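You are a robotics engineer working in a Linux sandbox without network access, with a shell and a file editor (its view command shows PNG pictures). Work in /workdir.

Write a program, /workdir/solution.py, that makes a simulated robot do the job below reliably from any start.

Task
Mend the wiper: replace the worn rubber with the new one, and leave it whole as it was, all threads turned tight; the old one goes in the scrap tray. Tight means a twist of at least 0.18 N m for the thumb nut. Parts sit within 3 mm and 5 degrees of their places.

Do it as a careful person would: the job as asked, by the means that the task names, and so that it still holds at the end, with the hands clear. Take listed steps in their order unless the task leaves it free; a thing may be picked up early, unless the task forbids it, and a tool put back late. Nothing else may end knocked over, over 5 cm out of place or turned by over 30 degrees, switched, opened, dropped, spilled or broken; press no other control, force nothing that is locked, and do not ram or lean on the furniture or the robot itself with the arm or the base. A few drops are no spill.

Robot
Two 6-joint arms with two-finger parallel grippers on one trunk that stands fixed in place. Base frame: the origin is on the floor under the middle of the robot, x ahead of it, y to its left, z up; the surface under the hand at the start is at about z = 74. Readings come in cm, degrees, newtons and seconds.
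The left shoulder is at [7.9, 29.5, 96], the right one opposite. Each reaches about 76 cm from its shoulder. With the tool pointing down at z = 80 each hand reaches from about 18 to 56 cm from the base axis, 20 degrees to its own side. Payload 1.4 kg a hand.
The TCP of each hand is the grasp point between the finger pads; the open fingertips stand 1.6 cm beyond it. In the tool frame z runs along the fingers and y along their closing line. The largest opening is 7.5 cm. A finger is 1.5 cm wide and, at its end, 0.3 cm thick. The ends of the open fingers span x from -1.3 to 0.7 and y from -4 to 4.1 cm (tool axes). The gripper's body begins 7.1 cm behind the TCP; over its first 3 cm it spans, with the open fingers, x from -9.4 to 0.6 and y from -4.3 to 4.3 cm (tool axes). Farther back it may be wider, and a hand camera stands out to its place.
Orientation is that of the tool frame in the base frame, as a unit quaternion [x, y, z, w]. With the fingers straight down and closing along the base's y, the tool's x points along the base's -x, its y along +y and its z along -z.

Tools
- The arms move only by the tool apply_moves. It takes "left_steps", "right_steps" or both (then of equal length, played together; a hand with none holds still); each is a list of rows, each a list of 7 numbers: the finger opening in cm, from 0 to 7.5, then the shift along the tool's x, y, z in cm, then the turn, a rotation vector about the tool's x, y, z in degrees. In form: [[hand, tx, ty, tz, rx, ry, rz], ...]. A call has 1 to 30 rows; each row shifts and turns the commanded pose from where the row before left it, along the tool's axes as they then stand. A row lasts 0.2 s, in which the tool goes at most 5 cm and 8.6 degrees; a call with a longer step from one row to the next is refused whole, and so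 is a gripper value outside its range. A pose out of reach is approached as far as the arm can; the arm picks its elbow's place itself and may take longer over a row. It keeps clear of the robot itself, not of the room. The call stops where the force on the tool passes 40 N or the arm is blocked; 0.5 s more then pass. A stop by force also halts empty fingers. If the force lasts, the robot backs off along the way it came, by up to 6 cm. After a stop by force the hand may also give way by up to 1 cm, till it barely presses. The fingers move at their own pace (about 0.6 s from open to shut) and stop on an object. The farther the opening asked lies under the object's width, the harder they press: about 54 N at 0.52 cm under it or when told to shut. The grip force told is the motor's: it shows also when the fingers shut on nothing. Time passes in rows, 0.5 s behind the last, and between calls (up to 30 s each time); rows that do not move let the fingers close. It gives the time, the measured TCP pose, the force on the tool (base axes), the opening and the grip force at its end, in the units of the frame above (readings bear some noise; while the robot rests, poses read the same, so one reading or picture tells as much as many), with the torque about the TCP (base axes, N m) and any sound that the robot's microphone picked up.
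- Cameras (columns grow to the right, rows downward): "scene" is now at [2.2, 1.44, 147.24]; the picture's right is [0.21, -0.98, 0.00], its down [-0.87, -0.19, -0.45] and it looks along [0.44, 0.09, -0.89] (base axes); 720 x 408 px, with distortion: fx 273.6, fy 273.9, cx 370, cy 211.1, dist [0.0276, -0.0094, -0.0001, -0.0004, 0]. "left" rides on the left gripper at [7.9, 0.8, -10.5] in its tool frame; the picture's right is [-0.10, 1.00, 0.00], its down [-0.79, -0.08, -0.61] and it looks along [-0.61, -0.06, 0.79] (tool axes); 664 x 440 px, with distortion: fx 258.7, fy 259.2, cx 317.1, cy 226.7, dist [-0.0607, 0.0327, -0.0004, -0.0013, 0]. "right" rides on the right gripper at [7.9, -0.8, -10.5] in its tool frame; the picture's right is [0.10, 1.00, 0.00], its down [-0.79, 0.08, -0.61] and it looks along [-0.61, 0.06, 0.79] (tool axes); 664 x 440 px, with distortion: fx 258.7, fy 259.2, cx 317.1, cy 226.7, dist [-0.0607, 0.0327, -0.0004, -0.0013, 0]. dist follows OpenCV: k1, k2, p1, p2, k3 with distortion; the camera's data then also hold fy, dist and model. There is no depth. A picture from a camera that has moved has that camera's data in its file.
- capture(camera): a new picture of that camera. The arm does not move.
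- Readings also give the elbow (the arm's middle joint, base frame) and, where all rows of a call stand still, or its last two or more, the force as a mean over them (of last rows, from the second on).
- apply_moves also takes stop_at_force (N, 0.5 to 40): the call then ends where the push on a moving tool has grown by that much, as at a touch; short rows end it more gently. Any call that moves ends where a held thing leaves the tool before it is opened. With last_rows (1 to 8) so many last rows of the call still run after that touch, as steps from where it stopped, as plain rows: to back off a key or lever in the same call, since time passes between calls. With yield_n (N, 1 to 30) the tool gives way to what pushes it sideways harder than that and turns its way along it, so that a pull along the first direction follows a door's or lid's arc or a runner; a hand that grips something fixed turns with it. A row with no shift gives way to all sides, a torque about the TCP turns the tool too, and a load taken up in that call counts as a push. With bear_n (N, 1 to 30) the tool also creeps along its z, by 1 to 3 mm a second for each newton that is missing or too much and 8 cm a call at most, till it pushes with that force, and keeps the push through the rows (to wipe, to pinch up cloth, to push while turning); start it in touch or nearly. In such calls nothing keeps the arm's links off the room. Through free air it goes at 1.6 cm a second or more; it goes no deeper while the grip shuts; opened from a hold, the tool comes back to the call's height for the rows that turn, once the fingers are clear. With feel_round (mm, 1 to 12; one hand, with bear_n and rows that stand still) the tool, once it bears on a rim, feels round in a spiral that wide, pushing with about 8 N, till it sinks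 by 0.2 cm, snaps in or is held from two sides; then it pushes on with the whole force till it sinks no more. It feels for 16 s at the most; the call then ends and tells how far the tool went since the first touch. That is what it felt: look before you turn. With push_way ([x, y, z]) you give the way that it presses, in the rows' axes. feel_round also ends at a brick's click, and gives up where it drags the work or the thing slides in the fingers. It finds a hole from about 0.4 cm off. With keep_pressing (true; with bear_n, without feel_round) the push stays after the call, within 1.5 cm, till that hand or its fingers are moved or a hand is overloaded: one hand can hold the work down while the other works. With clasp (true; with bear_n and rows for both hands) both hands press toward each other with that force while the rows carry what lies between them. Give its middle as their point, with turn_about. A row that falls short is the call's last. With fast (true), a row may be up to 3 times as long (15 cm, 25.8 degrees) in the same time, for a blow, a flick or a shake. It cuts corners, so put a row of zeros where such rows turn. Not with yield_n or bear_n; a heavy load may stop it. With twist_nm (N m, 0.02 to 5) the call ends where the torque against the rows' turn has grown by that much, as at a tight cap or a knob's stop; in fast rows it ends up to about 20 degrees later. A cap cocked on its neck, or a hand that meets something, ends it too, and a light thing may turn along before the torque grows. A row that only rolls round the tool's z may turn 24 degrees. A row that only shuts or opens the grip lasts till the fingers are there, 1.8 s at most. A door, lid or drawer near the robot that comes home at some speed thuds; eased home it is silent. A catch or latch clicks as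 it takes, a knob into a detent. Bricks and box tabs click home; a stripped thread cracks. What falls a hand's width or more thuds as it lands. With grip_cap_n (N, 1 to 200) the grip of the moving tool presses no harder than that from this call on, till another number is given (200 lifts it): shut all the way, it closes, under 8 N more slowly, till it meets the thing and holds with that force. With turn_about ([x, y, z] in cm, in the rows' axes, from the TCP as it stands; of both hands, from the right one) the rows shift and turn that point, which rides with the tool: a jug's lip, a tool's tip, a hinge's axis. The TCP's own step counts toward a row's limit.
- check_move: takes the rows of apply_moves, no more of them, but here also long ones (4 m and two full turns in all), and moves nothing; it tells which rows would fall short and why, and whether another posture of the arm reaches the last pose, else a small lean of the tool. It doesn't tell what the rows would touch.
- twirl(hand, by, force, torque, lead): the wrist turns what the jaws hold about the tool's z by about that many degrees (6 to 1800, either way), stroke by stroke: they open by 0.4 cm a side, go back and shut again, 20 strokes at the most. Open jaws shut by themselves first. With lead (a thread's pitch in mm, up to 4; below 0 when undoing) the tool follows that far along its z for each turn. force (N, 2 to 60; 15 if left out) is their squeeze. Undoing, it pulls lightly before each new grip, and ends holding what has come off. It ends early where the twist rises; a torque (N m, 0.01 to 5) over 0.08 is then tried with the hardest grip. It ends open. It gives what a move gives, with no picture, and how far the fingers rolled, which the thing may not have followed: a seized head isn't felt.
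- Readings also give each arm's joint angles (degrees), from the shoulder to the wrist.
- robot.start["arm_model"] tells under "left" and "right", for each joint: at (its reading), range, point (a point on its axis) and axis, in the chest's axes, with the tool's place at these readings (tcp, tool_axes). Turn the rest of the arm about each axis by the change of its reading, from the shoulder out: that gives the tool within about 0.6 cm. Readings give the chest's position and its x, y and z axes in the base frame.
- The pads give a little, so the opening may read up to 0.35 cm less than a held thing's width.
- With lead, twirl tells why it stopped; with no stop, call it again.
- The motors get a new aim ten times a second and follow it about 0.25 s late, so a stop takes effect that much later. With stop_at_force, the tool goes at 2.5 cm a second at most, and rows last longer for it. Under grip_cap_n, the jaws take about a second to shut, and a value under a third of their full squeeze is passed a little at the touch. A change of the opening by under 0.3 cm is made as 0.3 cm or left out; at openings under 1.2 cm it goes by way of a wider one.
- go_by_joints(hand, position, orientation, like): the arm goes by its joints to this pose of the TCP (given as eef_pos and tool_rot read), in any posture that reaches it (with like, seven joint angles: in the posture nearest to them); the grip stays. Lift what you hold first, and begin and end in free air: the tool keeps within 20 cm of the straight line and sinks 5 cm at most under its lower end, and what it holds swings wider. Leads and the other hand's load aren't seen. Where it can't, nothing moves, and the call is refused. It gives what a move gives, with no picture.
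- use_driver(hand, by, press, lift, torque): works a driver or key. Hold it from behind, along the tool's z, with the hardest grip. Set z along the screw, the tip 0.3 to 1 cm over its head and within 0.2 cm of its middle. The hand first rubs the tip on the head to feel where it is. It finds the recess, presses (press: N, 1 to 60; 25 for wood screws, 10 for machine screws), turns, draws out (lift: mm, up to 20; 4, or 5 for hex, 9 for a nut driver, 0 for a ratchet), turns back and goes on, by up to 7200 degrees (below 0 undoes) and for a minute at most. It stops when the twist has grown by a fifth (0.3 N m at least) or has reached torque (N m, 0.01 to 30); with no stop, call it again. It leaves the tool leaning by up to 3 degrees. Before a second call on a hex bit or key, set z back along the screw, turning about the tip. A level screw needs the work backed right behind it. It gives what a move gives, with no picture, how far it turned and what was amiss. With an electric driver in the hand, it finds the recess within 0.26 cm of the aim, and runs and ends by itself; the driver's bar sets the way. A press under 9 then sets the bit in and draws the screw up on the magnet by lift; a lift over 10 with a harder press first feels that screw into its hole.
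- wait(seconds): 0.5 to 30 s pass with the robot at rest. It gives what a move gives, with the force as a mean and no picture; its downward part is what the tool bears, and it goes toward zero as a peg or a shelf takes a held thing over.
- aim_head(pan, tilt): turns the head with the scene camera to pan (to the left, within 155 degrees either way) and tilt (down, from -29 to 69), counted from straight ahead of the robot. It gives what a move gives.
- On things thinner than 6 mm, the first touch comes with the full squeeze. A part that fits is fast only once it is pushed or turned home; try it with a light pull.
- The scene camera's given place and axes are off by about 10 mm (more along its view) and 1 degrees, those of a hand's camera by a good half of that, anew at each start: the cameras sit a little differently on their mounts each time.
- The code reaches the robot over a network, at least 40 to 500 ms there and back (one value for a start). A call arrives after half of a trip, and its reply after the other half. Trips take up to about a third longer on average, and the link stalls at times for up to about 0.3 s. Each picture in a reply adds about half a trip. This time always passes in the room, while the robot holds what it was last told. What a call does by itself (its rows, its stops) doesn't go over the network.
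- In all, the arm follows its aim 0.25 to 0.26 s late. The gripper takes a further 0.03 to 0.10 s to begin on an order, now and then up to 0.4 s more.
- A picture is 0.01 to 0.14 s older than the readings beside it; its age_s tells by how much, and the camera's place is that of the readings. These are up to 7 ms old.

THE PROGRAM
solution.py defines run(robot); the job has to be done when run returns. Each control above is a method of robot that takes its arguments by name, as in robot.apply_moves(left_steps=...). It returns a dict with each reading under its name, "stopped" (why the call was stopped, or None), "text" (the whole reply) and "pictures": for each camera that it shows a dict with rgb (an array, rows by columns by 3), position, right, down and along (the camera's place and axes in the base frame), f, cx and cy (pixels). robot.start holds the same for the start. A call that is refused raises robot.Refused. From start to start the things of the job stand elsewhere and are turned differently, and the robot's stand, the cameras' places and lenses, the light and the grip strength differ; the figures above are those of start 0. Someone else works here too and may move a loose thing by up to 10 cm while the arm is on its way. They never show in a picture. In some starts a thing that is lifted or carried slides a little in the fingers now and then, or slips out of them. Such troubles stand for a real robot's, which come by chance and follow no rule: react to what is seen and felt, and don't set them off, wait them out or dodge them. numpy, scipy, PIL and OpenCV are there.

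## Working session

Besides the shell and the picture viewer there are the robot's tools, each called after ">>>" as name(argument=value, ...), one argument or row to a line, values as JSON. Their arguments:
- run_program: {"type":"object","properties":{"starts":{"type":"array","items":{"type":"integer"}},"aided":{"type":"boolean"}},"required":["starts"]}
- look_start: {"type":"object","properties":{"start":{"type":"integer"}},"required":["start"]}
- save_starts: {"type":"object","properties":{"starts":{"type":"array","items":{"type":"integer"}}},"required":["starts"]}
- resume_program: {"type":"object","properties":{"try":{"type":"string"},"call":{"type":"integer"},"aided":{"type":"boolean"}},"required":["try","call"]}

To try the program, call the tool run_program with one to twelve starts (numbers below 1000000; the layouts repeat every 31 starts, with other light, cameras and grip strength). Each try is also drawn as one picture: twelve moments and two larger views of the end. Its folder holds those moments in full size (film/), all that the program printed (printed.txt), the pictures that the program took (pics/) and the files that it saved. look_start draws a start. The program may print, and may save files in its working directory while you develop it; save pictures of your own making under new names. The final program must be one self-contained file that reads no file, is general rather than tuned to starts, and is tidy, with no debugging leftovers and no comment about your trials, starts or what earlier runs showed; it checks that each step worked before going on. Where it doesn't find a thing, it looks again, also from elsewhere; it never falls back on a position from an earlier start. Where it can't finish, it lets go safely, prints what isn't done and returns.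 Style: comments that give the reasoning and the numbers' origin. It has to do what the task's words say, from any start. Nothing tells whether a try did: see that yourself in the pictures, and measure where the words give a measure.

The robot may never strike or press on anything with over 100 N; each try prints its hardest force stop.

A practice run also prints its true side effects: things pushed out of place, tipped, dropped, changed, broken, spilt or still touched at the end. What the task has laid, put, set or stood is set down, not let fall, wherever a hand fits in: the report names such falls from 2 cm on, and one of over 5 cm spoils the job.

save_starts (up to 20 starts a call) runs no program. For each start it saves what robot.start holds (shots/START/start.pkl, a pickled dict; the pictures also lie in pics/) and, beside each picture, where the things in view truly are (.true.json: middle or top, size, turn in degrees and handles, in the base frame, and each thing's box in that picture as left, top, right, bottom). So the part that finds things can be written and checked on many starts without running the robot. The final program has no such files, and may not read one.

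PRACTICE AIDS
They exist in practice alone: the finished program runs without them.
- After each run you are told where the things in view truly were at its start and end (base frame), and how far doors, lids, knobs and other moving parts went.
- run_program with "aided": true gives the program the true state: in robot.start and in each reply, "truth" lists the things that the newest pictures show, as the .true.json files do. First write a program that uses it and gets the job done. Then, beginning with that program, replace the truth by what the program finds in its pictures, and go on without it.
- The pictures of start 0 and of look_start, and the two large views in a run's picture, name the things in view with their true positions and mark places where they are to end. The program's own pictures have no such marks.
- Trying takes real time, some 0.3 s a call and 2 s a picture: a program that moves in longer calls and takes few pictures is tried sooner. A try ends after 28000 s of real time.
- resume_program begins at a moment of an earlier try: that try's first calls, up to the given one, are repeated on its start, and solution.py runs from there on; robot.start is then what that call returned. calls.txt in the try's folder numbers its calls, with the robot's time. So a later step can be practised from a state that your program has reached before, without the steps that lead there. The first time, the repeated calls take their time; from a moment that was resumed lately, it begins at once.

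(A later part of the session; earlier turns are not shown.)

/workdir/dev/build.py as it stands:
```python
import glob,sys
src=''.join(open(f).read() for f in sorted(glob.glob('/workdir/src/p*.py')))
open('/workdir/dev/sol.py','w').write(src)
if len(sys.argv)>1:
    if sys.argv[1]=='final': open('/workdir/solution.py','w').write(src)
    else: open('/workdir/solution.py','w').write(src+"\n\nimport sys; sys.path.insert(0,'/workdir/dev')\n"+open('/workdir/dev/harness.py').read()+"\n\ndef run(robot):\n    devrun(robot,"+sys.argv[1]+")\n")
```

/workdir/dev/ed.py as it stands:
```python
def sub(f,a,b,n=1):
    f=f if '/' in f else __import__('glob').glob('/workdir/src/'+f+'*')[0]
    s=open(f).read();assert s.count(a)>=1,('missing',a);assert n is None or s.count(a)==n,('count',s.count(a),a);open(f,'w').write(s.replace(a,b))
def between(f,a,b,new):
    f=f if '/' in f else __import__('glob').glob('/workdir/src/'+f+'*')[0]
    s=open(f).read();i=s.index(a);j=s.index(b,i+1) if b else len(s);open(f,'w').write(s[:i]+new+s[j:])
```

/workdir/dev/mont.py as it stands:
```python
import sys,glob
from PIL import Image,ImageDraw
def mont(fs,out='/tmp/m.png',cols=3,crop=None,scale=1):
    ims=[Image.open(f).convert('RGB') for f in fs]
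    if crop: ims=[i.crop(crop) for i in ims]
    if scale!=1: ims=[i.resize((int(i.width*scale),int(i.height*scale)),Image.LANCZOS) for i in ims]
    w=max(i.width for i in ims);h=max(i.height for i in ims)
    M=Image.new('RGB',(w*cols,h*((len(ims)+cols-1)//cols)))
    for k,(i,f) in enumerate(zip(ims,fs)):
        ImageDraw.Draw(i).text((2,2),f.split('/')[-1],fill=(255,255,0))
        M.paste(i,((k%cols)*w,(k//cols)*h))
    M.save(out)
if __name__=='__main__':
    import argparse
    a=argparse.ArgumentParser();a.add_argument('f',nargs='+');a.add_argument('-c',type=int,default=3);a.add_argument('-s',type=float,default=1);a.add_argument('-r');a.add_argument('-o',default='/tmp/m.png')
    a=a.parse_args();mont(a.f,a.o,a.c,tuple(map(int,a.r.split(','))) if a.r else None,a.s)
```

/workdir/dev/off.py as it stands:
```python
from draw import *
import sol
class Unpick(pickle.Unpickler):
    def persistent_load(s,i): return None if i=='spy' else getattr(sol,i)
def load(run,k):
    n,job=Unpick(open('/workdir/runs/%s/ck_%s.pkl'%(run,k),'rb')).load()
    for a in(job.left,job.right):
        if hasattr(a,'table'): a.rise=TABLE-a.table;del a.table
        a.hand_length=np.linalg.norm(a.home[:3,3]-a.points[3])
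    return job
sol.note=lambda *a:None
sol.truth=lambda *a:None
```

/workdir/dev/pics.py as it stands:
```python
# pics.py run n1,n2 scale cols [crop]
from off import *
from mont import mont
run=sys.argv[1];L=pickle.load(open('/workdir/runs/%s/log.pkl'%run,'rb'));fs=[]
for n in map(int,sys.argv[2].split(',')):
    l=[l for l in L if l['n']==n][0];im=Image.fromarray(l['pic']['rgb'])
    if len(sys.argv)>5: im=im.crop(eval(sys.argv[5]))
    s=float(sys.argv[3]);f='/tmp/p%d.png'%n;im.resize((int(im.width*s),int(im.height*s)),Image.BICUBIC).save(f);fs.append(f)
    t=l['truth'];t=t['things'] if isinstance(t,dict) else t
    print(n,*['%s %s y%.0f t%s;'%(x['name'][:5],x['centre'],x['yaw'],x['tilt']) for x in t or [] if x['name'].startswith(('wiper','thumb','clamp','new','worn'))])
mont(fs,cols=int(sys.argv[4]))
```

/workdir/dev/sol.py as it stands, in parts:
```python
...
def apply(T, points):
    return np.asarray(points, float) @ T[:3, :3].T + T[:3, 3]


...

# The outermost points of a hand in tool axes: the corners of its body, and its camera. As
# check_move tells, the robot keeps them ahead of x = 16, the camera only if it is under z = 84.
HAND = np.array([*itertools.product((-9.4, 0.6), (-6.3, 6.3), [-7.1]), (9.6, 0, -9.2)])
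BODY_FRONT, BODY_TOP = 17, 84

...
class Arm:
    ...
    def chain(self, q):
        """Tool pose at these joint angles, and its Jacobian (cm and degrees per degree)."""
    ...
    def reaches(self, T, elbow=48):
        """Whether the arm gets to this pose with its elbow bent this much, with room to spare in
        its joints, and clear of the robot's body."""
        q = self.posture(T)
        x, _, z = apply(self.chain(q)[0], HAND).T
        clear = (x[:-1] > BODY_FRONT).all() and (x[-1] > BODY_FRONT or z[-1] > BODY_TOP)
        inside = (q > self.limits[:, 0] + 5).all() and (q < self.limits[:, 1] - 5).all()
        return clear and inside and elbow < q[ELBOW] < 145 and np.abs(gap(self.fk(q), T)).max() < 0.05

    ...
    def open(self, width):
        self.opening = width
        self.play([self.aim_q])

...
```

```bash
cd /workdir; grep -v "sight wiper" runs/059_start6/notes.txt | cut -c1-200 | head -90
```

```text
310|0 == 3 take off the right nut
337|532 cal [ 0.    0.5   0.12  1.5   2.03 -0.45  0.21  0.1  -0.21 -0.41] [0.07 0.1  0.1  0.45 0.43 0.14]
349|554 TROUBLE Stuck('the right hand has missed its nut') grip_nut:1673 < remove_nut:1692 < take_off_nut:1755 < <lambda>:1524
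352|558 sight thumb nut [  1.76   1.62  -0.76 104.22  97.4   39.46] 0.73 32
354|564 sight thumb nut [ -0.77  -0.2    2.53 104.85  99.58  40.82] 0.82 36
354|564 examine [-0.01  0.68 -0.73] True
   T; wiper [35.0, 0.0, 75.8] y-90 t0; thumb [32.0, 6.0, 77.2] y-90 t0; thumb [34.2, -4.5, 76.2] y-74 t137
356|566 sight thumb nut [ -0.6    0.06   1.37 103.8   98.28  41.6 ] 0.82 36
358|569 sight thumb nut [ -0.93  -0.11   2.55 104.67  99.2   40.75] 0.84 37
358|569 examine [-0.    0.69 -0.73] True
368|587 sight thumb nut [ 0.27 -0.16 -0.22  1.01 -0.83  0.  ] 0.88 28
370|590 sight thumb nut [ 0.04 -0.01 -0.04 -0.29  1.18 -0.  ] 1.00 32
370|590 examine [-0.01  0.02  1.  ] False
372|592 sight thumb nut [-0.03  0.03 -0.12  0.09  0.97 -0.  ] 1.00 32
372|592 examine [0.   0.02 1.  ] False
374|595 sight thumb nut [-0.11  0.15 -0.13  0.04  0.04  0.  ] 0.91 29
376|598 sight thumb nut [ 0.06 -0.07  0.1   0.05 -0.04 -0.  ] 1.00 32
381|604 sight thumb nut [-0.03 -0.05  0.01  0.05 -0.02  0.  ] 1.00 32
381|604 touch [-0.11 -0.05  0.01 -0.27  0.16  0.16]
382|606 took thumb nut 2.48 [ 0.13  0.04 -0.01  0.26 -0.19 -0.18]
384|608 load thumb nut [-0.   -0.03  0.02  0.18 -0.35  0.  ] 1.00 22
388|612 load thumb nut [-0.06  0.   -0.14 -0.05  0.03  0.  ] 1.00 22
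389|614 put thumb nut [-0.03  0.03  0.03 -0.02  0.05  0.05]
394|619 sight thumb nut [ 0.16  0.07 -0.06  0.01 -0.01  0.  ] 0.84 27
   T; wiper [35.0, -0.1, 75.8] y-90 t0; thumb [32.0, 6.0, 77.2] y-90 t0; thumb [29.0, -16.5, 74.7] y119 t0
394|619 == end 4
```

```bash
cd /workdir; python3 dev/build.py "first=9,ckpt='x13',before='for n in job.nuts.values(): n.axis=np.array([0,0,1])'"
```

```text
(no output)
```

>>> resume_program(
  try="055_start13",
  call=734,
  aided=true,
)

```text
start 13: the program ran to its end; ended at 1799 s after 370 calls; force stops 0; side effects: none; picture: runs/060_start13/film.png
truly, at the start (base frame, cm): wiper handle middle [53.2, -5.5, 75.8], turned -59.0 degrees; new rubber middle [55.9, -23.7, 75.0], turned -177.0 degrees; clamp bar middle [50.6, -7.1, 76.0], turned -59.0 degrees; thumb nut middle [47.5, -1.9, 77.2], turned -59.0 degrees; thumb nut middle [53.6, -12.2, 77.2], turned -59.0 degrees; worn rubber middle [49.8, -7.5, 75.0], turned -59.0 degrees; scrap top [52.9, 24.5, 74.4], turned -109.0 degrees; scrap tray middle [52.9, 24.5, 75.1], turned -109.0 degrees; spare rubber board middle [54.5, -27.5, 74.3], turned -90.0 degrees
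truly, at the end (base frame, cm): wiper handle middle [52.3, -5.1, 75.8], turned -60.0 degrees; new rubber middle [48.9, -7.0, 75.0], turned -60.0 degrees; clamp bar middle [49.8, -6.6, 76.0], turned -60.0 degrees; thumb nut middle [46.7, -1.5, 77.2], turned -66.0 degrees; thumb nut middle [52.8, -11.8, 77.2], turned 150.0 degrees; worn rubber middle [52.7, 24.6, 74.8], turned -20.0 degrees; scrap top [52.9, 24.5, 74.4], turned -109.0 degrees; spare rubber board middle [54.5, -27.5, 74.3], turned -90.0 degrees; scrap tray middle [52.9, 24.5, 75.1], turned -109.0 degrees
```

```bash
cd /workdir; grep -v "sight wiper" runs/060_start13/notes.txt | cut -c1-200 | head -90; python3 dev/build.py "first=10,ckpt='055_start19',before='for n in job.nuts.values(): n.axis=np.array([0,0,1])'"
```

```text
734|0 == 9 screw on the right nut
749|1215 TROUBLE Stuck('the right hand has missed its nut') grip_nut:1673 < fit_nut:1886 < <lambda>:1524
752|1219 sight thumb nut [ 2.08  0.17 -2.58 67.21 72.89 67.49] 0.69 37
754|1223 sight thumb nut [ 0.11  0.8   0.25 68.09 65.34 64.51] 0.54 29
754|1223 examine [ 0.02  1.   -0.02] True
   T; wiper [36.2, -0.1, 75.8] y-88 t0; thumb [28.2, 17.6, 74.7] y-97 t0; thumb [35.7, -6.4, 75.9] y-96 t104
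756|1227 sight thumb nut [-1.33 -0.06  1.6  74.05 78.43 62.29] 0.63 34
758|1231 sight thumb nut [   0.83   -0.15    2.23  105.86 -105.47  -52.37] 0.57 26
758|1231 examine [-0.21 -0.66 -0.72] True
767|1251 sight thumb nut [-0.23 -1.52  0.57 63.92 77.48 72.65] 0.74 40
769|1255 sight thumb nut [-0.53  0.06  0.71 65.66 77.75 70.73] 0.83 45
769|1255 examine [-0.07  1.   -0.05] True
769|1255 stray [-0.07  1.   -0.05] [ 34.9  -15.54  74.26] [ 34.63 -15.57  76.36 -10.09 169.72   0.88] -102.90282426306133
   T; thumb [28.2, 17.6, 74.7] y-97 t0; thumb [36.6, -16.3, 75.2] y97 t90
771|1257 sight thumb nut [-0.7  -0.07  0.39 66.57 79.17 69.74] 0.78 42
773|1260 sight thumb nut [-0.79  0.03  0.74 65.25 77.03 70.09] 0.74 40
775|1266 took thumb nut 2.29 [ 0.14  0.17  0.19 -0.05 -0.05  0.68]
777|1267 load thumb nut [-0.11  0.06  0.03 -0.31 -0.22 -0.  ] 0.55 12
781|1274 load thumb nut [-0.1   0.07  0.04 -0.37  0.01  0.  ] 0.55 12
782|1276 put thumb nut [-0.01  0.2  -0.09  0.37  0.14  0.23]
787|1283 sight thumb nut [ 0.43  1.52 -1.17 -1.13  1.35  0.  ] 0.84 27
789|1286 sight thumb nut [ 0.21  0.15 -0.29 -0.5   2.   -0.01] 0.88 28
789|1286 examine [-0.03 -0.01  1.  ] False
791|1289 sight thumb nut [ 0.2   0.07 -0.53 -0.35  0.58  0.  ] 0.91 29
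791|1289 examine [-0.01 -0.01  1.  ] False
793|1292 sight thumb nut [ 0.04  0.32 -0.35  0.03  0.01 -0.  ] 0.81 26
795|1294 sight thumb nut [ 0.1   0.05 -0.02  0.    0.03 -0.  ] 1.00 32
799|1299 sight thumb nut [-0.18 -0.12 -0.01  0.03  0.06 -0.  ] 0.91 29
799|1299 touch [-0.33 -0.16 -0.01 -0.17  0.02 -0.06]
803|1304 sight thumb nut [-0.02 -0.   -0.01  0.03  0.11 -0.  ] 0.97 31
803|1304 touch [-0.15 -0.09 -0.01 -0.15 -0.43 -0.  ]
804|1305 took thumb nut 2.33 [0.15 0.06 0.02 0.03 0.48 0.09]
806|1307 load thumb nut [ 0.01  0.05 -0.04  0.05  0.24 -0.  ] 0.95 21
810|1313 load thumb nut [ 0.01  0.02 -0.01  0.13 -0.42  0.  ] 1.00 22
811|1315 put thumb nut [ 0.09  0.15 -0.09  0.26 -0.25  0.01]
816|1320 sight thumb nut [ 0.15 -0.   -0.27  0.   -0.01  0.  ] 0.75 24
   T; wiper [36.2, -0.1, 75.8] y-88 t0; thumb [28.2, 17.6, 74.7] y-97 t0; thumb [30.2, -17.7, 74.7] y96 t0
820|1326 sight thumb nut [ 0.25 -0.11 -0.14 -0.   -0.01  0.  ] 0.81 26
822|1328 sight thumb nut [-0.13  0.09 -0.03  0.01  0.01  0.  ] 0.94 30
824|1330 sight thumb nut [-0.14  0.    0.28  0.02 -0.03 -0.  ] 0.97 31
828|1335 sight thumb nut [-0.17 -0.04 -0.01 -0.02  0.08  0.  ] 0.94 30
828|1335 touch [-0.34 -0.22 -0.01 -0.18  0.36 -0.04]
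832|1340 sight thumb nut [ 0.03 -0.04 -0.02  0.02  0.06  0.  ] 0.97 31
832|1340 touch [ 0.06  0.01 -0.02  0.3  -0.6   0.05]
833|1341 took thumb nut 2.29 [-0.01 -0.    0.03 -0.28  0.52 -0.07]
835|1343 load thumb nut [ 0.03 -0.01 -0.05  0.17  1.32 -0.  ] 0.91 20
840|1350 load thumb nut [ 0.04  0.02 -0.04 -0.1   0.12 -0.  ] 0.86 19
843|1356 peck [0.7 0. ] -0.06 2 [ 0.09  0.04 -0.06  0.86  0.41  0.95]
848|1360 load thumb nut [ 0.02 -0.01 -0.03  0.15 -0.35  0.  ] 0.73 16
854|1369 peck [0. 0.] -0.51 5 [ 0.04  0.1  -0.51  1.01  0.58  1.48]
898|1476 left 176
917|1498 twists [0.06 0.02 0.06 0.06 0.07 0.01 0.07 0.09 0.03 0.07 0.13 0.1  0.12 0.34 0.5 ] most 864 w 2.29
   T; wiper [36.2, -0.5, 75.8] y-88 t0; thumb [28.2, 17.6, 74.7] y-97 t0; thumb [33.3, -6.5, 77.2] y141 t0
921|1502 == 10 screw on the left nut
927|1512 sight thumb nut [ 0.28 -0.   -0.17  0.01 -0.01  0.  ] 0.81 26
929|1515 sight thumb nut [-0.14  0.    0.    0.02  0.03  0.  ] 0.91 29
931|1517 sight thumb nut [-0.02 -0.02  0.03  0.06  0.01 -0.  ] 1.00 32
936|1523 sight thumb nut [-0.18  0.   -0.01  0.1   0.04  0.  ] 0.97 31
936|1523 touch [-0.26  0.17 -0.01  0.02  0.02  0.21]
940|1528 sight thumb nut [ 0.06  0.04 -0.02  0.09  0.04  0.  ] 0.94 30
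940|1528 touch [ 0.07 -0.02 -0.02 -0.39 -0.78  0.07]
941|1529 took thumb nut 2.29 [-0.11 -0.02  0.03  0.41  0.84 -0.1 ]
943|1530 load thumb nut [-0.02 -0.07  0.01  0.2   0.15 -0.  ] 0.90 18
948|1537 load thumb nut [ 0.02 -0.01 -0.02 -0.03 -0.09 -0.  ] 0.90 18
952|1544 peck [0.7 0. ] -0.08 3 [ 0.06  0.1  -0.08  1.36  0.1   2.8 ]
957|1548 load thumb nut [-0.02  0.    0.02 -0.07 -0.07 -0.  ] 0.95 19
969|1564 peck [0. 0.] -0.40 11 [ 0.04  0.06 -0.4   1.47  0.49  4.22]
1013|1670 left 181
1036|1695 twists [0.09 0.06 0.1  0.06 0.07 0.07 0.06 0.02 0.09 0.07 0.06 0.21 0.08 0.18 0.13 0.13 0.32 0.37 0.48] most 860 w 2.29
   T; wiper [36.0, -0.3, 75.8] y-88 t0; thumb [32.7, 5.5, 77.2] y-77 t0; thumb [33.2, -6.4, 77.2] y142 t0
1040|1700 == 11 make sure that the right nut is tight
1057|1722 twists [0.11 0.14 0.23 0.29 0.35 0.37] most 336 w 2.44
1061|1726 == 12 make sure that the left nut is tight
1076|1747 twists [0.17 0.26 0.28 0.35 0.42] most 340 w 2.41
1080|1751 == 13 put the wiper back in its place
1084|1759 slid [17.77 -6.6   0.04 -0.23 -0.07 30.68]
   T; wiper [36.0, -0.3, 75.8] y-88 t0; new r [32.1, -0.3, 75.0] y-88 t0; scrap [52.9, 24.5, 75.1] y-109 t0; spare [54.5, -27.5, 74.3] y-90 t0
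1084|1759 slide left [ -0.8    5.65   2.79   0.   150.     0.  ]
1094|1775 took wiper 4.18 [-0.04 -0.07  0.27  0.12  0.26  0.18]
1102|1795 slid [ 0.77 -0.75  0.35 -0.57 -0.14  2.47]
   T; wiper [52.3, -5.1, 75.8] y-60 t0; new r [48.9, -7.0, 75.0] y-60 t0; spare [54.5, -27.5, 74.3] y-90 t0; scrap [52.9, 24.5, 75.1] y-109 t0
1102|1795 == end 14
```

>>> resume_program(
  try="055_start19",
  call=537,
  aided=true,
)

```text
start 19: the program ran to its end; ended at 1312 s after 235 calls; force stops 0; side effects: none; picture: runs/061_start19/film.png
truly, at the start (base frame, cm): wiper handle middle [42.6, -1.8, 75.8], turned -123.0 degrees; new rubber middle [46.1, -21.2, 75.0], turned 7.0 degrees; clamp bar middle [40.1, -0.1, 76.0], turned -123.0 degrees; thumb nut middle [43.4, 4.9, 77.2], turned -123.0 degrees; thumb nut middle [36.9, -5.2, 77.2], turned -123.0 degrees; worn rubber middle [39.3, 0.4, 75.0], turned -123.0 degrees; scrap top [51.8, 25.0, 74.4], turned -110.0 degrees; scrap tray middle [51.8, 25.0, 75.1], turned -110.0 degrees; spare rubber board middle [53.1, -24.9, 74.3], turned -95.0 degrees
truly, at the end (base frame, cm): wiper handle middle [42.1, -1.4, 75.8], turned -122.0 degrees; new rubber middle [38.9, 0.7, 75.0], turned -122.0 degrees; clamp bar middle [39.5, 0.1, 76.0], turned -122.0 degrees; thumb nut middle [42.8, 5.2, 77.2], turned -137.0 degrees; thumb nut middle [36.4, -5.0, 77.2], turned -122.0 degrees; worn rubber middle [52.1, 25.0, 74.8], turned -21.0 degrees; scrap top [51.8, 25.0, 74.4], turned -110.0 degrees; scrap tray middle [51.8, 25.0, 75.1], turned -110.0 degrees; spare rubber board middle [53.1, -24.9, 74.3], turned -95.0 degrees
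```

```bash
cd /workdir; grep -v "sight wiper" runs/061_start19/notes.txt | cut -c1-200 | head -70
```

```text
537|0 == 10 screw on the left nut
543|940 sight thumb nut [-0.04  0.23 -0.06  0.   -0.03  0.  ] 0.78 25
545|942 sight thumb nut [-8.02 -5.21  0.16  0.03  0.01  0.  ] 0.94 30
547|945 sight thumb nut [0. 0. 0. 0. 0. 0.] 0.00 0
547|945 TROUBLE Stuck('the thumb nut is no longer where it was') take:1295 < pick_up:1471 < start_nut:1869 < fit_nut:1884 < <lambda>:1524
553|954 sight thumb nut [-0.12  0.14  0.26  0.   -0.   -0.  ] 1.00 32
553|954 stray [ 0. -0.  1.] [19.86 11.98 74.32] [ 19.86  11.98  76.45   5.98 179.9   -0.  ] 0.0011539226678879942
   T; thumb [20.1, 11.4, 74.7] y-97 t0; thumb [30.2, -5.6, 77.2] y-76 t0
555|956 sight thumb nut [ 0.  0.  0.  0.  0. -0.] 0.00 0
555|956 TROUBLE Stuck('the thumb nut is no longer where it was') take:1295 < pick_up_stray_nut:1440 < pick_up:1479 < start_nut:1869 < fit_nut:1884 < <lambda>:1524
560|963 sight thumb nut [-0.   -0.    0.13  0.    0.   -0.  ] 1.00 32
560|963 stray [ 0. -0.  1.] [19.86 11.98 74.45] [ 19.58  12.    76.56   5.74 169.91  -0.5 ] -10.001586782467292
   T; thumb [20.1, 11.4, 74.7] y-97 t0; thumb [30.2, -5.6, 77.2] y-76 t0
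562|966 sight thumb nut [0. 0. 0. 0. 0. 0.] 0.00 0
562|966 TROUBLE Stuck('the thumb nut is no longer where it was') take:1295 < pick_up_stray_nut:1440 < pick_up:1479 < start_nut:1869 < fit_nut:1884 < <lambda>:1524
567|972 sight thumb nut [-0.05 -0.05 -0.02 -0.   -0.    0.  ] 1.00 32
567|972 stray [-0. -0.  1.] [19.81 11.93 74.44] [  20.08   11.91   76.54   -5.33 -169.92   -0.47] 10.00410677616328
   T; thumb [20.1, 11.4, 74.7] y-97 t0; thumb [30.2, -5.6, 77.2] y-76 t0
569|975 sight thumb nut [-0.09  0.09 -0.14  0.02  0.01  0.  ] 0.78 25
571|977 sight thumb nut [ 0.06 -0.05 -0.    0.   -0.    0.  ] 0.09 3
571|977 TROUBLE Stuck('the thumb nut is no longer where it was') take:1295 < pick_up_stray_nut:1440 < pick_up:1479 < start_nut:1869 < fit_nut:1884 < <lambda>:1524
577|985 sight thumb nut [ 0.14 -0.03  0.09 -0.   -0.   -0.  ] 1.00 32
577|985 stray [-0. -0.  1.] [19.86 11.99 74.39] [  20.4    11.95   76.43   -5.43 -159.92   -0.96] 20.003090220183683
   T; thumb [20.1, 11.4, 74.7] y-97 t0; thumb [30.2, -5.6, 77.2] y-76 t0
579|988 sight thumb nut [-0.06  0.02 -0.1  -0.03 -0.07  0.  ] 0.97 31
581|990 sight thumb nut [ 0.03 -0.09 -0.12 -0.04 -0.07 -0.  ] 0.88 28
583|994 took thumb nut 2.46 [ 0.02  0.06  0.05 -0.02 -0.04 -0.62]
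585|996 load thumb nut [ 0.15  0.23 -0.04  7.53 -6.9  -0.  ] 0.95 20
589|1002 load thumb nut [ 0.01  0.03 -0.07 -0.07  0.07  0.  ] 0.86 18
590|1004 put thumb nut [-0.08  0.03  0.29  0.22  0.12  0.24]
595|1010 sight thumb nut [-0.02 -0.15 -0.64 -7.4  -6.79 -0.03] 0.97 31
597|1013 sight thumb nut [ 0.03  0.11 -0.28  0.42  0.89  0.  ] 1.00 32
597|1013 examine [0.01 0.01 1.  ] False
599|1016 sight thumb nut [ 0.18  0.12  0.13 -2.11  0.03  0.  ] 0.81 26
599|1016 examine [-0.04  0.01  1.  ] False
601|1020 sight thumb nut [ 0.02 -0.14 -0.1   0.02  0.02  0.  ] 0.91 29
603|1022 sight thumb nut [ 0.02 -0.06  0.01  0.04  0.    0.  ] 0.97 31
607|1028 sight thumb nut [-0.05  0.1  -0.01  0.02  0.06  0.  ] 1.00 32
607|1028 touch [-0.01 -0.04 -0.01 -0.17 -0.36 -0.05]
608|1029 took thumb nut 2.46 [-0.05 -0.01  0.02  0.12  0.48 -0.05]
610|1031 load thumb nut [-0.01 -0.03  0.    0.04 -0.28  0.  ] 0.95 21
615|1038 load thumb nut [-0.   -0.    0.01  0.02 -0.17  0.  ] 0.95 21
618|1045 peck [0.7 0. ] -0.03 2 [ 0.06  0.1  -0.03  0.71 -0.03  1.01]
623|1049 load thumb nut [ 0.01 -0.   -0.   -0.01 -0.15  0.  ] 0.95 21
635|1067 peck [0. 0.] -0.44 11 [-0.01  0.11 -0.44  1.54  0.24  3.68]
679|1180 left 171
701|1207 twists [0.09 0.06 0.06 0.07 0.05 0.07 0.09 0.04 0.06 0.06 0.08 0.13 0.18 0.17 0.15 0.09 0.27] most 856 w 2.30
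710|1219 twists [0.15 0.44 0.51] most 832 w 2.34
   T; wiper [33.4, 0.0, 75.8] y-94 t0; thumb [30.8, 6.2, 77.2] y-108 t0; thumb [30.0, -5.8, 77.2] y-75 t0
714|1224 == 11 make sure that the right nut is tight
730|1246 twists [0.19 0.14 0.56 0.29 0.35 0.45] most 336 w 2.46
734|1251 == 12 make sure that the left nut is tight
750|1274 twists [ 0.3   0.22  0.11 -0.03  0.34  0.47] most 336 w 2.30
754|1279 == 13 put the wiper back in its place
758|1287 slid [  9.87  -0.26  -0.02  -0.26   0.29 -28.93]
   T; wiper [33.3, -0.1, 75.8] y-94 t0; new r [29.5, 0.3, 75.0] y-94 t0; scrap [51.8, 25.0, 75.1] y-110 t0; spare [53.1, -24.9, 74.3] y-95 t0
758|1287 slide right [   0.28    5.65    2.78 -179.32    0.     15.69]
764|1296 took wiper 4.17 [ 0.01 -0.02  0.3   0.05 -0.1  -0.37]
770|1307 slid [ 0.63 -0.25  0.01  0.16 -0.11 -1.01]
   T; wiper [42.1, -1.4, 75.8] y-122 t0; new r [38.9, 0.7, 75.0] y-122 t0; spare [53.1, -24.9, 74.3] y-95 t0; scrap [51.8, 25.0, 75.1] y-110 t0
770|1307 == end 14
```

```bash
cd /workdir/dev; python3 pics.py 061_start19 547,555,562,569,571,581 0.8 3 | cut -c1-100; sed -n 1,30p ../runs/061_start19/calls.txt | cut -c1-120 | tail -3; python3 - <<'EOF'
import pickle,numpy as np
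np.set_printoptions(suppress=True,precision=2)
L=pickle.load(open('/workdir/runs/061_start19/log.pkl','rb'))
for l in L:
    if l['n'] in(545,547,555,562,569,571,579,581): print(l['n'],l['q'],l['camera'][:3,3],l['width'])
EOF
```

```text
547 wiper [33.7, 0.1, 75.8] y-95 t0; new r [29.8, 0.5, 75.0] y-95 t0; clamp [30.6, 0.3, 76.0] y-95 t
555 wiper [33.7, 0.1, 75.8] y-95 t0; new r [29.8, 0.5, 75.0] y-95 t0; clamp [30.6, 0.3, 76.0] y-95 t
562 wiper [33.7, 0.1, 75.8] y-95 t0; new r [29.8, 0.5, 75.0] y-95 t0; clamp [30.6, 0.3, 76.0] y-95 t
569 wiper [33.7, 0.1, 75.8] y-95 t0; new r [29.8, 0.5, 75.0] y-95 t0; clamp [30.6, 0.3, 76.0] y-95 t
571 wiper [33.7, 0.1, 75.8] y-95 t0; new r [29.8, 0.5, 75.0] y-95 t0; clamp [30.6, 0.3, 76.0] y-95 t
581 wiper [33.7, 0.1, 75.8] y-95 t0; new r [29.8, 0.5, 75.0] y-95 t0; clamp [30.6, 0.3, 76.0] y-95 t
28 37.3 s capture
29 40.0 s apply_moves
30 41.3 s apply_moves
545 [ 30.91  18.1  123.38  38.59  88.19   0.19] [20.82 21.38 93.32] 4.52
547 [ 48.6   18.85 132.9   28.82  88.01  17.29] [13.08 16.58 90.07] 4.52
555 [ 45.77  10.39 131.7   39.1   87.9   39.79] [11.48 12.89 94.25] 4.52
562 [ 50.7    2.69 138.52  33.01  94.61  44.39] [ 9.25 13.16 92.87] 4.52
569 [ 41.7   18.32 124.4   46.5   83.11  35.81] [13.92 12.67 95.38] 4.52
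571 [ 41.31  23.92 127.97  36.23  82.47  36.4 ] [13.84 12.69 91.41] 4.52
579 [ 38.12  27.25 116.87  54.2   78.29  30.5 ] [16.61 12.75 96.04] 4.52
581 [ 38.01  32.26 119.66  45.    77.68  31.4 ] [16.42 12.68 92.2 ] 4.52
```

View /tmp/m.png

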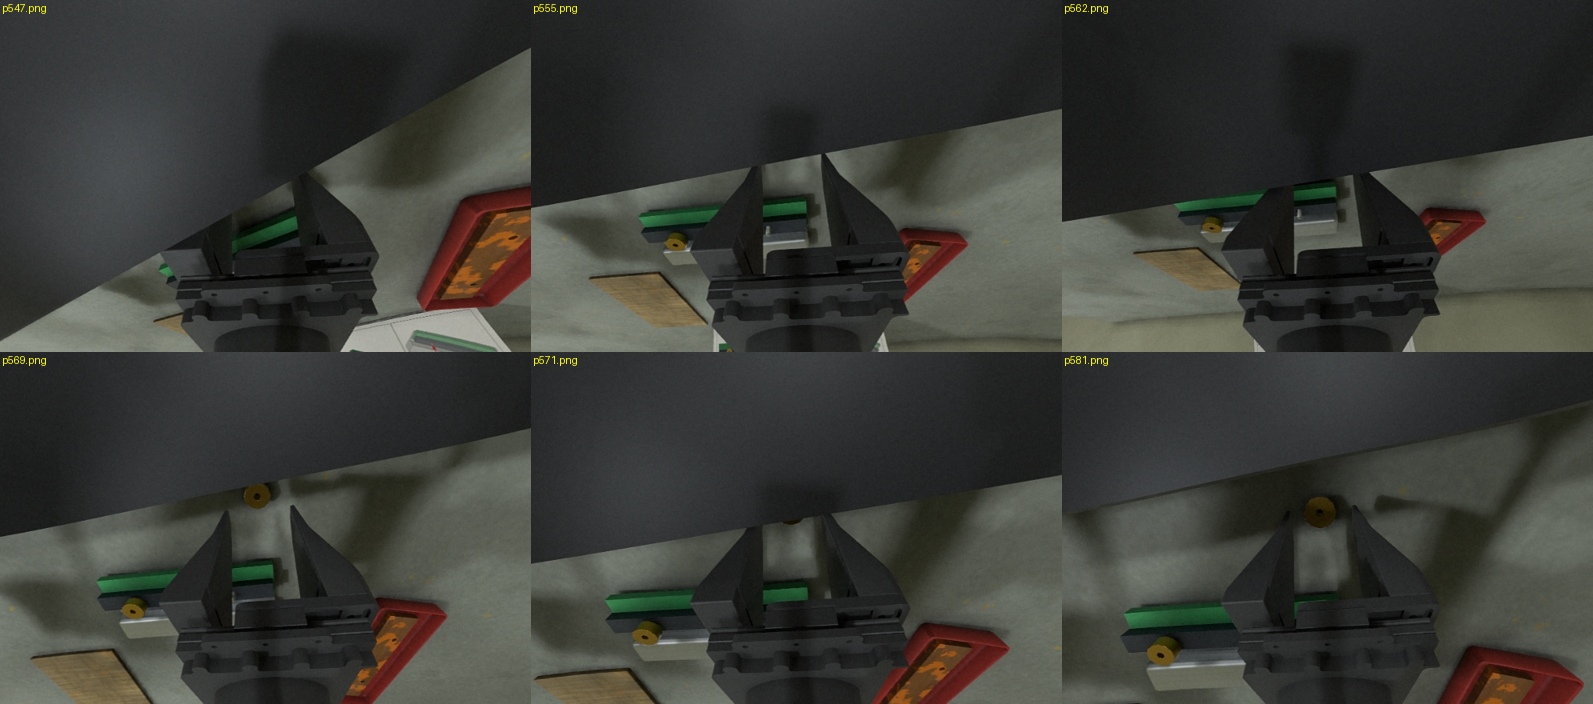

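```bash
cd /workdir/dev; cat > /tmp/e3.py <<'EOF'
import sys; sys.path.insert(0,'/workdir/dev')
from ed import *
sub('p3','''# The outermost points of a hand in tool axes: the corners of its body, and its camera. As
# check_move tells, the robot keeps them ahead of x = 16, the camera only if it is under z = 84.
''','''# The outermost points of a hand in tool axes: the corners of its body, and its camera. They stay
# ahead of the robot's body, which ends at x = 16 (as check_move tells) and would block the view.
''')
sub('p3','BODY_FRONT, BODY_TOP = 17, 84','BODY_FRONT = 17')
sub('p3','''        x, _, z = apply(self.chain(q)[0], HAND).T
        clear = (x[:-1] > BODY_FRONT).all() and (x[-1] > BODY_FRONT or z[-1] > BODY_TOP)
''','''        clear = apply(self.chain(q)[0], HAND)[:, 0].min() > BODY_FRONT
''')
EOF
python3 /tmp/e3.py; cd ..; python3 dev/build.py "None"; python3 dev/lint.py; rm -rf /tmp/src_062; cp -r src /tmp/src_062
```

```text
undefined {'truth', 'note', 'where', 'SPY'}
no attr set()
unused ['run']
long [557, 622, 1192, 1411, 1449, 1790]
```

>>> run_program(
  starts=[10,18,21,26,27,28,29,30,6,13,19,24],
  aided=true,
)

```text
start 10: the program ran to its end; ended at 453 s after 277 calls; force stops 0; side effects: none; picture: runs/062_start10/film.png
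truly, at the start (base frame, cm): wiper handle middle [40.7, -1.1, 75.8], turned -90.0 degrees; new rubber middle [51.9, -28.2, 75.0], turned -125.0 degrees; clamp bar middle [37.7, -1.1, 76.0], turned -90.0 degrees; thumb nut middle [37.7, 4.9, 77.2], turned -90.0 degrees; thumb nut middle [37.7, -7.1, 77.2], turned -90.0 degrees; worn rubber middle [36.7, -1.1, 75.0], turned -90.0 degrees; scrap top [53.3, 24.6, 74.4], turned -79.0 degrees; spare rubber board middle [52.0, -22.3, 74.3], turned -94.0 degrees; scrap tray middle [53.3, 24.6, 75.1], turned -79.0 degrees
truly, at the end (base frame, cm): wiper handle middle [35.2, 0.7, 75.8], turned -90.0 degrees; new rubber middle [51.9, -28.2, 75.0], turned -125.0 degrees; clamp bar middle [32.2, 0.7, 76.0], turned -90.0 degrees; thumb nut middle [32.2, 6.7, 77.2], turned -90.0 degrees; thumb nut middle [30.0, -29.1, 74.7], turned -22.0 degrees; worn rubber middle [31.3, 0.7, 75.0], turned -90.0 degrees; scrap top [53.3, 24.6, 74.4], turned -79.0 degrees; spare rubber board middle [52.0, -22.3, 74.3], turned -94.0 degrees; scrap tray middle [53.3, 24.6, 75.1], turned -79.0 degrees
GAVE UP 3 the thumb nut is no longer where it was

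start 18: the program ran to its end; ended at 1334 s after 699 calls; force stops 0; side effects: none; picture: runs/062_start18/film.png
truly, at the start (base frame, cm): wiper handle middle [47.3, 3.4, 75.8], turned -154.0 degrees; new rubber middle [57.8, -22.2, 75.0], turned -28.0 degrees; clamp bar middle [46.0, 6.1, 76.0], turned -154.0 degrees; thumb nut middle [51.4, 8.7, 77.2], turned -154.0 degrees; thumb nut middle [40.6, 3.5, 77.2], turned -154.0 degrees; worn rubber middle [45.6, 7.0, 75.0], turned -154.0 degrees; scrap top [62.6, 24.4, 74.4], turned -96.0 degrees; scrap tray middle [62.6, 24.4, 75.1], turned -96.0 degrees; spare rubber board middle [61.7, -29.0, 74.3], turned -84.0 degrees
truly, at the end (base frame, cm): wiper handle middle [46.5, 3.0, 75.8], turned -153.0 degrees; new rubber middle [44.8, 6.5, 75.0], turned -153.0 degrees; clamp bar middle [45.1, 5.7, 76.0], turned -153.0 degrees; thumb nut middle [50.4, 8.4, 77.2], turned -159.0 degrees; thumb nut middle [39.7, 2.9, 77.2], turned -155.0 degrees; worn rubber middle [62.3, 24.5, 74.8], turned -7.0 degrees; scrap top [62.6, 24.4, 74.4], turned -96.0 degrees; spare rubber board middle [61.7, -29.0, 74.3], turned -84.0 degrees; scrap tray middle [62.6, 24.4, 75.1], turned -96.0 degrees

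start 21: the program ran to its end; ended at 1700 s after 967 calls; force stops 0; side effects: none; picture: runs/062_start21/film.png
truly, at the start (base frame, cm): wiper handle middle [57.2, 6.0, 75.8], turned -119.0 degrees; new rubber middle [45.3, -18.5, 75.0], turned -7.0 degrees; clamp bar middle [54.6, 7.4, 76.0], turned -119.0 degrees; thumb nut middle [57.5, 12.7, 77.2], turned -119.0 degrees; thumb nut middle [51.7, 2.2, 77.2], turned -119.0 degrees; worn rubber middle [53.8, 7.9, 75.0], turned -119.0 degrees; scrap top [52.9, 32.3, 74.4], turned -93.0 degrees; scrap tray middle [52.9, 32.3, 75.1], turned -93.0 degrees; spare rubber board middle [54.1, -21.3, 74.3], turned -86.0 degrees
truly, at the end (base frame, cm): wiper handle middle [55.7, 6.3, 75.8], turned -117.0 degrees; new rubber middle [52.3, 8.2, 75.0], turned -117.0 degrees; clamp bar middle [52.9, 7.6, 76.0], turned -117.0 degrees; thumb nut middle [55.7, 13.0, 77.2], turned 113.0 degrees; thumb nut middle [50.3, 2.3, 77.2], turned 25.0 degrees; worn rubber middle [53.0, 32.4, 74.8], turned -3.0 degrees; scrap top [52.9, 32.3, 74.4], turned -93.0 degrees; scrap tray middle [52.9, 32.3, 75.1], turned -93.0 degrees; spare rubber board middle [54.1, -21.3, 74.3], turned -86.0 degrees

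start 26: the program ran to its end; ended at 1685 s after 1039 calls; force stops 0; side effects: none; picture: runs/062_start26/film.png
truly, at the start (base frame, cm): wiper handle middle [48.9, 1.2, 75.8], turned -50.0 degrees; new rubber middle [52.4, -27.2, 75.0], turned -64.0 degrees; clamp bar middle [46.6, -0.7, 76.0], turned -50.0 degrees; thumb nut middle [42.7, 3.9, 77.2], turned -50.0 degrees; thumb nut middle [50.5, -5.3, 77.2], turned -50.0 degrees; worn rubber middle [45.9, -1.3, 75.0], turned -50.0 degrees; scrap top [53.0, 25.2, 74.4], turned -83.0 degrees; spare rubber board middle [52.5, -23.8, 74.3], turned -80.0 degrees; scrap tray middle [53.0, 25.2, 75.1], turned -83.0 degrees
truly, at the end (base frame, cm): wiper handle middle [48.0, 1.2, 75.8], turned -52.0 degrees; new rubber middle [44.9, -1.2, 75.0], turned -52.0 degrees; clamp bar middle [45.6, -0.8, 76.0], turned -52.0 degrees; thumb nut middle [41.9, 4.0, 77.2], turned 56.0 degrees; thumb nut middle [49.3, -5.4, 77.2], turned -41.0 degrees; worn rubber middle [53.1, 25.3, 74.8], turned 7.0 degrees; scrap top [53.0, 25.2, 74.4], turned -83.0 degrees; spare rubber board middle [52.5, -23.8, 74.3], turned -80.0 degrees; scrap tray middle [53.0, 25.2, 75.1], turned -83.0 degrees

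start 27: the program ran to its end; ended at 1544 s after 967 calls; force stops 0; side effects: none; picture: runs/062_start27/film.png
truly, at the start (base frame, cm): wiper handle middle [52.1, 6.4, 75.8], turned -67.0 degrees; new rubber middle [48.9, -16.9, 75.0], turned 30.0 degrees; clamp bar middle [49.3, 5.2, 76.0], turned -67.0 degrees; thumb nut middle [47.0, 10.8, 77.2], turned -67.0 degrees; thumb nut middle [51.7, -0.3, 77.2], turned -67.0 degrees; worn rubber middle [48.5, 4.9, 75.0], turned -67.0 degrees; scrap top [57.0, 25.6, 74.4], turned -90.0 degrees; spare rubber board middle [58.0, -22.9, 74.3], turned -93.0 degrees; scrap tray middle [57.0, 25.6, 75.1], turned -90.0 degrees
truly, at the end (base frame, cm): wiper handle middle [51.9, 6.1, 75.8], turned -69.0 degrees; new rubber middle [48.1, 4.7, 75.0], turned -69.0 degrees; clamp bar middle [49.0, 5.0, 76.0], turned -69.0 degrees; thumb nut middle [46.9, 10.6, 77.2], turned -57.0 degrees; thumb nut middle [51.2, -0.6, 77.2], turned -61.0 degrees; worn rubber middle [56.9, 25.8, 74.8], turned 0.0 degrees; scrap top [57.0, 25.6, 74.4], turned -90.0 degrees; scrap tray middle [57.0, 25.6, 75.1], turned -90.0 degrees; spare rubber board middle [58.0, -22.9, 74.3], turned -93.0 degrees

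start 28: the program ran to its end; ended at 1159 s after 728 calls; force stops 0; side effects: none; picture: runs/062_start28/film.png
truly, at the start (base frame, cm): wiper handle middle [37.6, -2.6, 75.8], turned -88.0 degrees; new rubber middle [50.5, -27.7, 75.0], turned -135.0 degrees; clamp bar middle [34.6, -2.7, 76.0], turned -88.0 degrees; thumb nut middle [34.3, 3.3, 77.2], turned -88.0 degrees; thumb nut middle [34.8, -8.7, 77.2], turned -88.0 degrees; worn rubber middle [33.6, -2.7, 75.0], turned -88.0 degrees; scrap top [52.9, 19.1, 74.4], turned -98.0 degrees; spare rubber board middle [51.0, -31.0, 74.3], turned -118.0 degrees; scrap tray middle [52.9, 19.1, 75.1], turned -98.0 degrees
truly, at the end (base frame, cm): wiper handle middle [37.0, -2.2, 75.8], turned -88.0 degrees; new rubber middle [33.1, -2.2, 75.0], turned -88.0 degrees; clamp bar middle [34.1, -2.3, 76.0], turned -88.0 degrees; thumb nut middle [33.8, 3.7, 77.2], turned -97.0 degrees; thumb nut middle [34.2, -8.3, 77.2], turned -107.0 degrees; worn rubber middle [53.0, 18.9, 74.8], turned -9.0 degrees; scrap top [52.9, 19.1, 74.4], turned -98.0 degrees; spare rubber board middle [51.0, -31.0, 74.3], turned -118.0 degrees; scrap tray middle [52.9, 19.1, 75.1], turned -98.0 degrees

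start 29: the program ran to its end; ended at 1260 s after 743 calls; force stops 0; side effects: none; picture: runs/062_start29/film.png
truly, at the start (base frame, cm): wiper handle middle [52.6, 10.2, 75.8], turned -114.0 degrees; new rubber middle [60.9, -21.1, 75.0], turned -47.0 degrees; clamp bar middle [49.9, 11.4, 76.0], turned -114.0 degrees; thumb nut middle [52.3, 16.9, 77.2], turned -114.0 degrees; thumb nut middle [47.5, 5.9, 77.2], turned -114.0 degrees; worn rubber middle [49.0, 11.8, 75.0], turned -114.0 degrees; scrap top [64.4, 32.4, 74.4], turned -86.0 degrees; spare rubber board middle [64.4, -20.0, 74.3], turned -90.0 degrees; scrap tray middle [64.4, 32.4, 75.1], turned -86.0 degrees
truly, at the end (base frame, cm): wiper handle middle [51.7, 9.8, 75.8], turned -112.0 degrees; new rubber middle [48.2, 11.4, 75.0], turned -112.0 degrees; clamp bar middle [49.0, 10.9, 76.0], turned -112.0 degrees; thumb nut middle [51.2, 16.5, 77.2], turned -123.0 degrees; thumb nut middle [46.6, 5.4, 77.2], turned -112.0 degrees; worn rubber middle [64.2, 32.4, 74.8], turned 4.0 degrees; scrap top [64.5, 32.4, 74.4], turned -86.0 degrees; spare rubber board middle [64.4, -20.1, 74.3], turned -90.0 degrees; scrap tray middle [64.5, 32.4, 75.1], turned -86.0 degrees

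start 30: the program ran to its end; ended at 532 s after 274 calls; force stops 0; side effects: none; picture: runs/062_start30/film.png
truly, at the start (base frame, cm): wiper handle middle [53.5, 11.3, 75.8], turned -132.0 degrees; new rubber middle [54.5, -14.7, 75.0], turned -56.0 degrees; clamp bar middle [51.3, 13.3, 76.0], turned -132.0 degrees; thumb nut middle [55.3, 17.8, 77.2], turned -132.0 degrees; thumb nut middle [47.3, 8.9, 77.2], turned -132.0 degrees; worn rubber middle [50.6, 13.9, 75.0], turned -132.0 degrees; scrap top [54.1, 35.1, 74.4], turned -84.0 degrees; scrap tray middle [54.1, 35.1, 75.1], turned -84.0 degrees; spare rubber board middle [51.8, -15.5, 74.3], turned -100.0 degrees
truly, at the end (base frame, cm): wiper handle middle [35.1, 7.3, 75.8], turned -92.0 degrees; new rubber middle [54.5, -14.7, 75.0], turned -56.0 degrees; clamp bar middle [32.1, 7.3, 76.0], turned -93.0 degrees; thumb nut middle [29.5, 23.6, 74.7], turned -84.0 degrees; thumb nut middle [27.9, -16.9, 74.7], turned -128.0 degrees; worn rubber middle [31.2, 7.4, 75.0], turned -92.0 degrees; scrap top [54.1, 35.1, 74.4], turned -84.0 degrees; scrap tray middle [54.1, 35.1, 75.1], turned -84.0 degrees; spare rubber board middle [51.8, -15.5, 74.3], turned -100.0 degrees
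GAVE UP 5 there is no room for the clamp bar

start 6: the program ran to its end; ended at 716 s after 449 calls; force stops 0; side effects: none; picture: runs/062_start6/film.png
truly, at the start (base frame, cm): wiper handle middle [43.3, -11.6, 75.8], turned -111.0 degrees; new rubber middle [47.4, -31.6, 75.0], turned -6.0 degrees; clamp bar middle [40.5, -10.5, 76.0], turned -111.0 degrees; thumb nut middle [42.7, -5.0, 77.2], turned -111.0 degrees; thumb nut middle [38.3, -16.1, 77.2], turned -111.0 degrees; worn rubber middle [39.6, -10.2, 75.0], turned -111.0 degrees; scrap top [58.7, 14.1, 74.4], turned -84.0 degrees; spare rubber board middle [57.8, -34.9, 74.3], turned -92.0 degrees; scrap tray middle [58.7, 14.1, 75.1], turned -84.0 degrees
truly, at the end (base frame, cm): wiper handle middle [51.6, 21.8, 78.0], turned -42.0 degrees; new rubber middle [47.4, -31.6, 75.0], turned -6.0 degrees; clamp bar middle [33.0, 27.1, 74.5], turned -90.0 degrees; thumb nut middle [28.1, 16.9, 74.7], turned -98.0 degrees; thumb nut middle [29.0, -16.3, 74.7], turned -126.0 degrees; worn rubber middle [62.6, 17.2, 78.8], turned 176.0 degrees; scrap top [61.4, 17.2, 74.4], turned -96.0 degrees; spare rubber board middle [57.8, -34.9, 74.3], turned -92.0 degrees; scrap tray middle [61.4, 17.2, 75.1], turned -96.0 degrees
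GAVE UP 6 the left hand cannot find the worn rubber

start 13: the program ran to its end; ended at 1236 s after 767 calls; force stops 0; side effects: none; picture: runs/062_start13/film.png
truly, at the start (base frame, cm): wiper handle middle [53.2, -5.5, 75.8], turned -59.0 degrees; new rubber middle [55.9, -23.7, 75.0], turned -177.0 degrees; clamp bar middle [50.6, -7.1, 76.0], turned -59.0 degrees; thumb nut middle [47.5, -1.9, 77.2], turned -59.0 degrees; thumb nut middle [53.6, -12.2, 77.2], turned -59.0 degrees; worn rubber middle [49.8, -7.5, 75.0], turned -59.0 degrees; scrap top [52.9, 24.5, 74.4], turned -109.0 degrees; scrap tray middle [52.9, 24.5, 75.1], turned -109.0 degrees; spare rubber board middle [54.5, -27.5, 74.3], turned -90.0 degrees
truly, at the end (base frame, cm): wiper handle middle [52.4, -5.2, 75.8], turned -60.0 degrees; new rubber middle [48.9, -7.1, 75.0], turned -59.0 degrees; clamp bar middle [49.7, -6.7, 76.0], turned -59.0 degrees; thumb nut middle [46.8, -1.6, 77.2], turned -59.0 degrees; thumb nut middle [52.8, -11.9, 77.2], turned -73.0 degrees; worn rubber middle [52.9, 24.5, 74.8], turned -20.0 degrees; scrap top [52.9, 24.5, 74.4], turned -109.0 degrees; spare rubber board middle [54.5, -27.5, 74.3], turned -90.0 degrees; scrap tray middle [52.9, 24.5, 75.1], turned -109.0 degrees

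start 19: the program ran to its end; ended at 1164 s after 664 calls; force stops 0; side effects: none; picture: runs/062_start19/film.png
truly, at the start (base frame, cm): wiper handle middle [42.6, -1.8, 75.8], turned -123.0 degrees; new rubber middle [46.1, -21.2, 75.0], turned 7.0 degrees; clamp bar middle [40.1, -0.1, 76.0], turned -123.0 degrees; thumb nut middle [43.4, 4.9, 77.2], turned -123.0 degrees; thumb nut middle [36.9, -5.2, 77.2], turned -123.0 degrees; worn rubber middle [39.3, 0.4, 75.0], turned -123.0 degrees; scrap top [51.8, 25.0, 74.4], turned -110.0 degrees; scrap tray middle [51.8, 25.0, 75.1], turned -110.0 degrees; spare rubber board middle [53.1, -24.9, 74.3], turned -95.0 degrees
truly, at the end (base frame, cm): wiper handle middle [42.2, -1.5, 75.8], turned -121.0 degrees; new rubber middle [38.9, 0.6, 75.0], turned -121.0 degrees; clamp bar middle [39.6, 0.0, 76.0], turned -121.0 degrees; thumb nut middle [42.7, 5.2, 77.2], turned -121.0 degrees; thumb nut middle [36.5, -5.0, 77.2], turned -128.0 degrees; worn rubber middle [52.1, 25.0, 74.8], turned -20.0 degrees; scrap top [51.8, 25.0, 74.4], turned -110.0 degrees; scrap tray middle [51.8, 25.0, 75.1], turned -110.0 degrees; spare rubber board middle [53.1, -24.9, 74.3], turned -95.0 degrees

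start 24: the program ran to its end; ended at 1519 s after 852 calls; force stops 0; side effects: none; picture: runs/062_start24/film.png
truly, at the start (base frame, cm): wiper handle middle [52.0, 10.9, 75.8], turned -80.0 degrees; new rubber middle [50.8, -17.9, 75.0], turned -102.0 degrees; clamp bar middle [49.1, 10.4, 76.0], turned -80.0 degrees; thumb nut middle [48.1, 16.3, 77.2], turned -80.0 degrees; thumb nut middle [50.1, 4.5, 77.2], turned -80.0 degrees; worn rubber middle [48.1, 10.2, 75.0], turned -80.0 degrees; scrap top [52.0, 34.7, 74.4], turned -100.0 degrees; scrap tray middle [52.0, 34.7, 75.1], turned -100.0 degrees; spare rubber board middle [53.8, -18.6, 74.3], turned -91.0 degrees
truly, at the end (base frame, cm): wiper handle middle [51.9, 10.3, 75.8], turned -81.0 degrees; new rubber middle [48.0, 9.8, 75.0], turned -81.0 degrees; clamp bar middle [48.9, 9.8, 76.0], turned -82.0 degrees; thumb nut middle [48.1, 15.8, 77.2], turned -81.0 degrees; thumb nut middle [49.8, 3.9, 77.2], turned -87.0 degrees; worn rubber middle [52.0, 34.8, 74.8], turned -10.0 degrees; scrap top [52.0, 34.7, 74.4], turned -100.0 degrees; scrap tray middle [52.0, 34.7, 75.1], turned -100.0 degrees; spare rubber board middle [53.8, -18.6, 74.3], turned -91.0 degrees
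```

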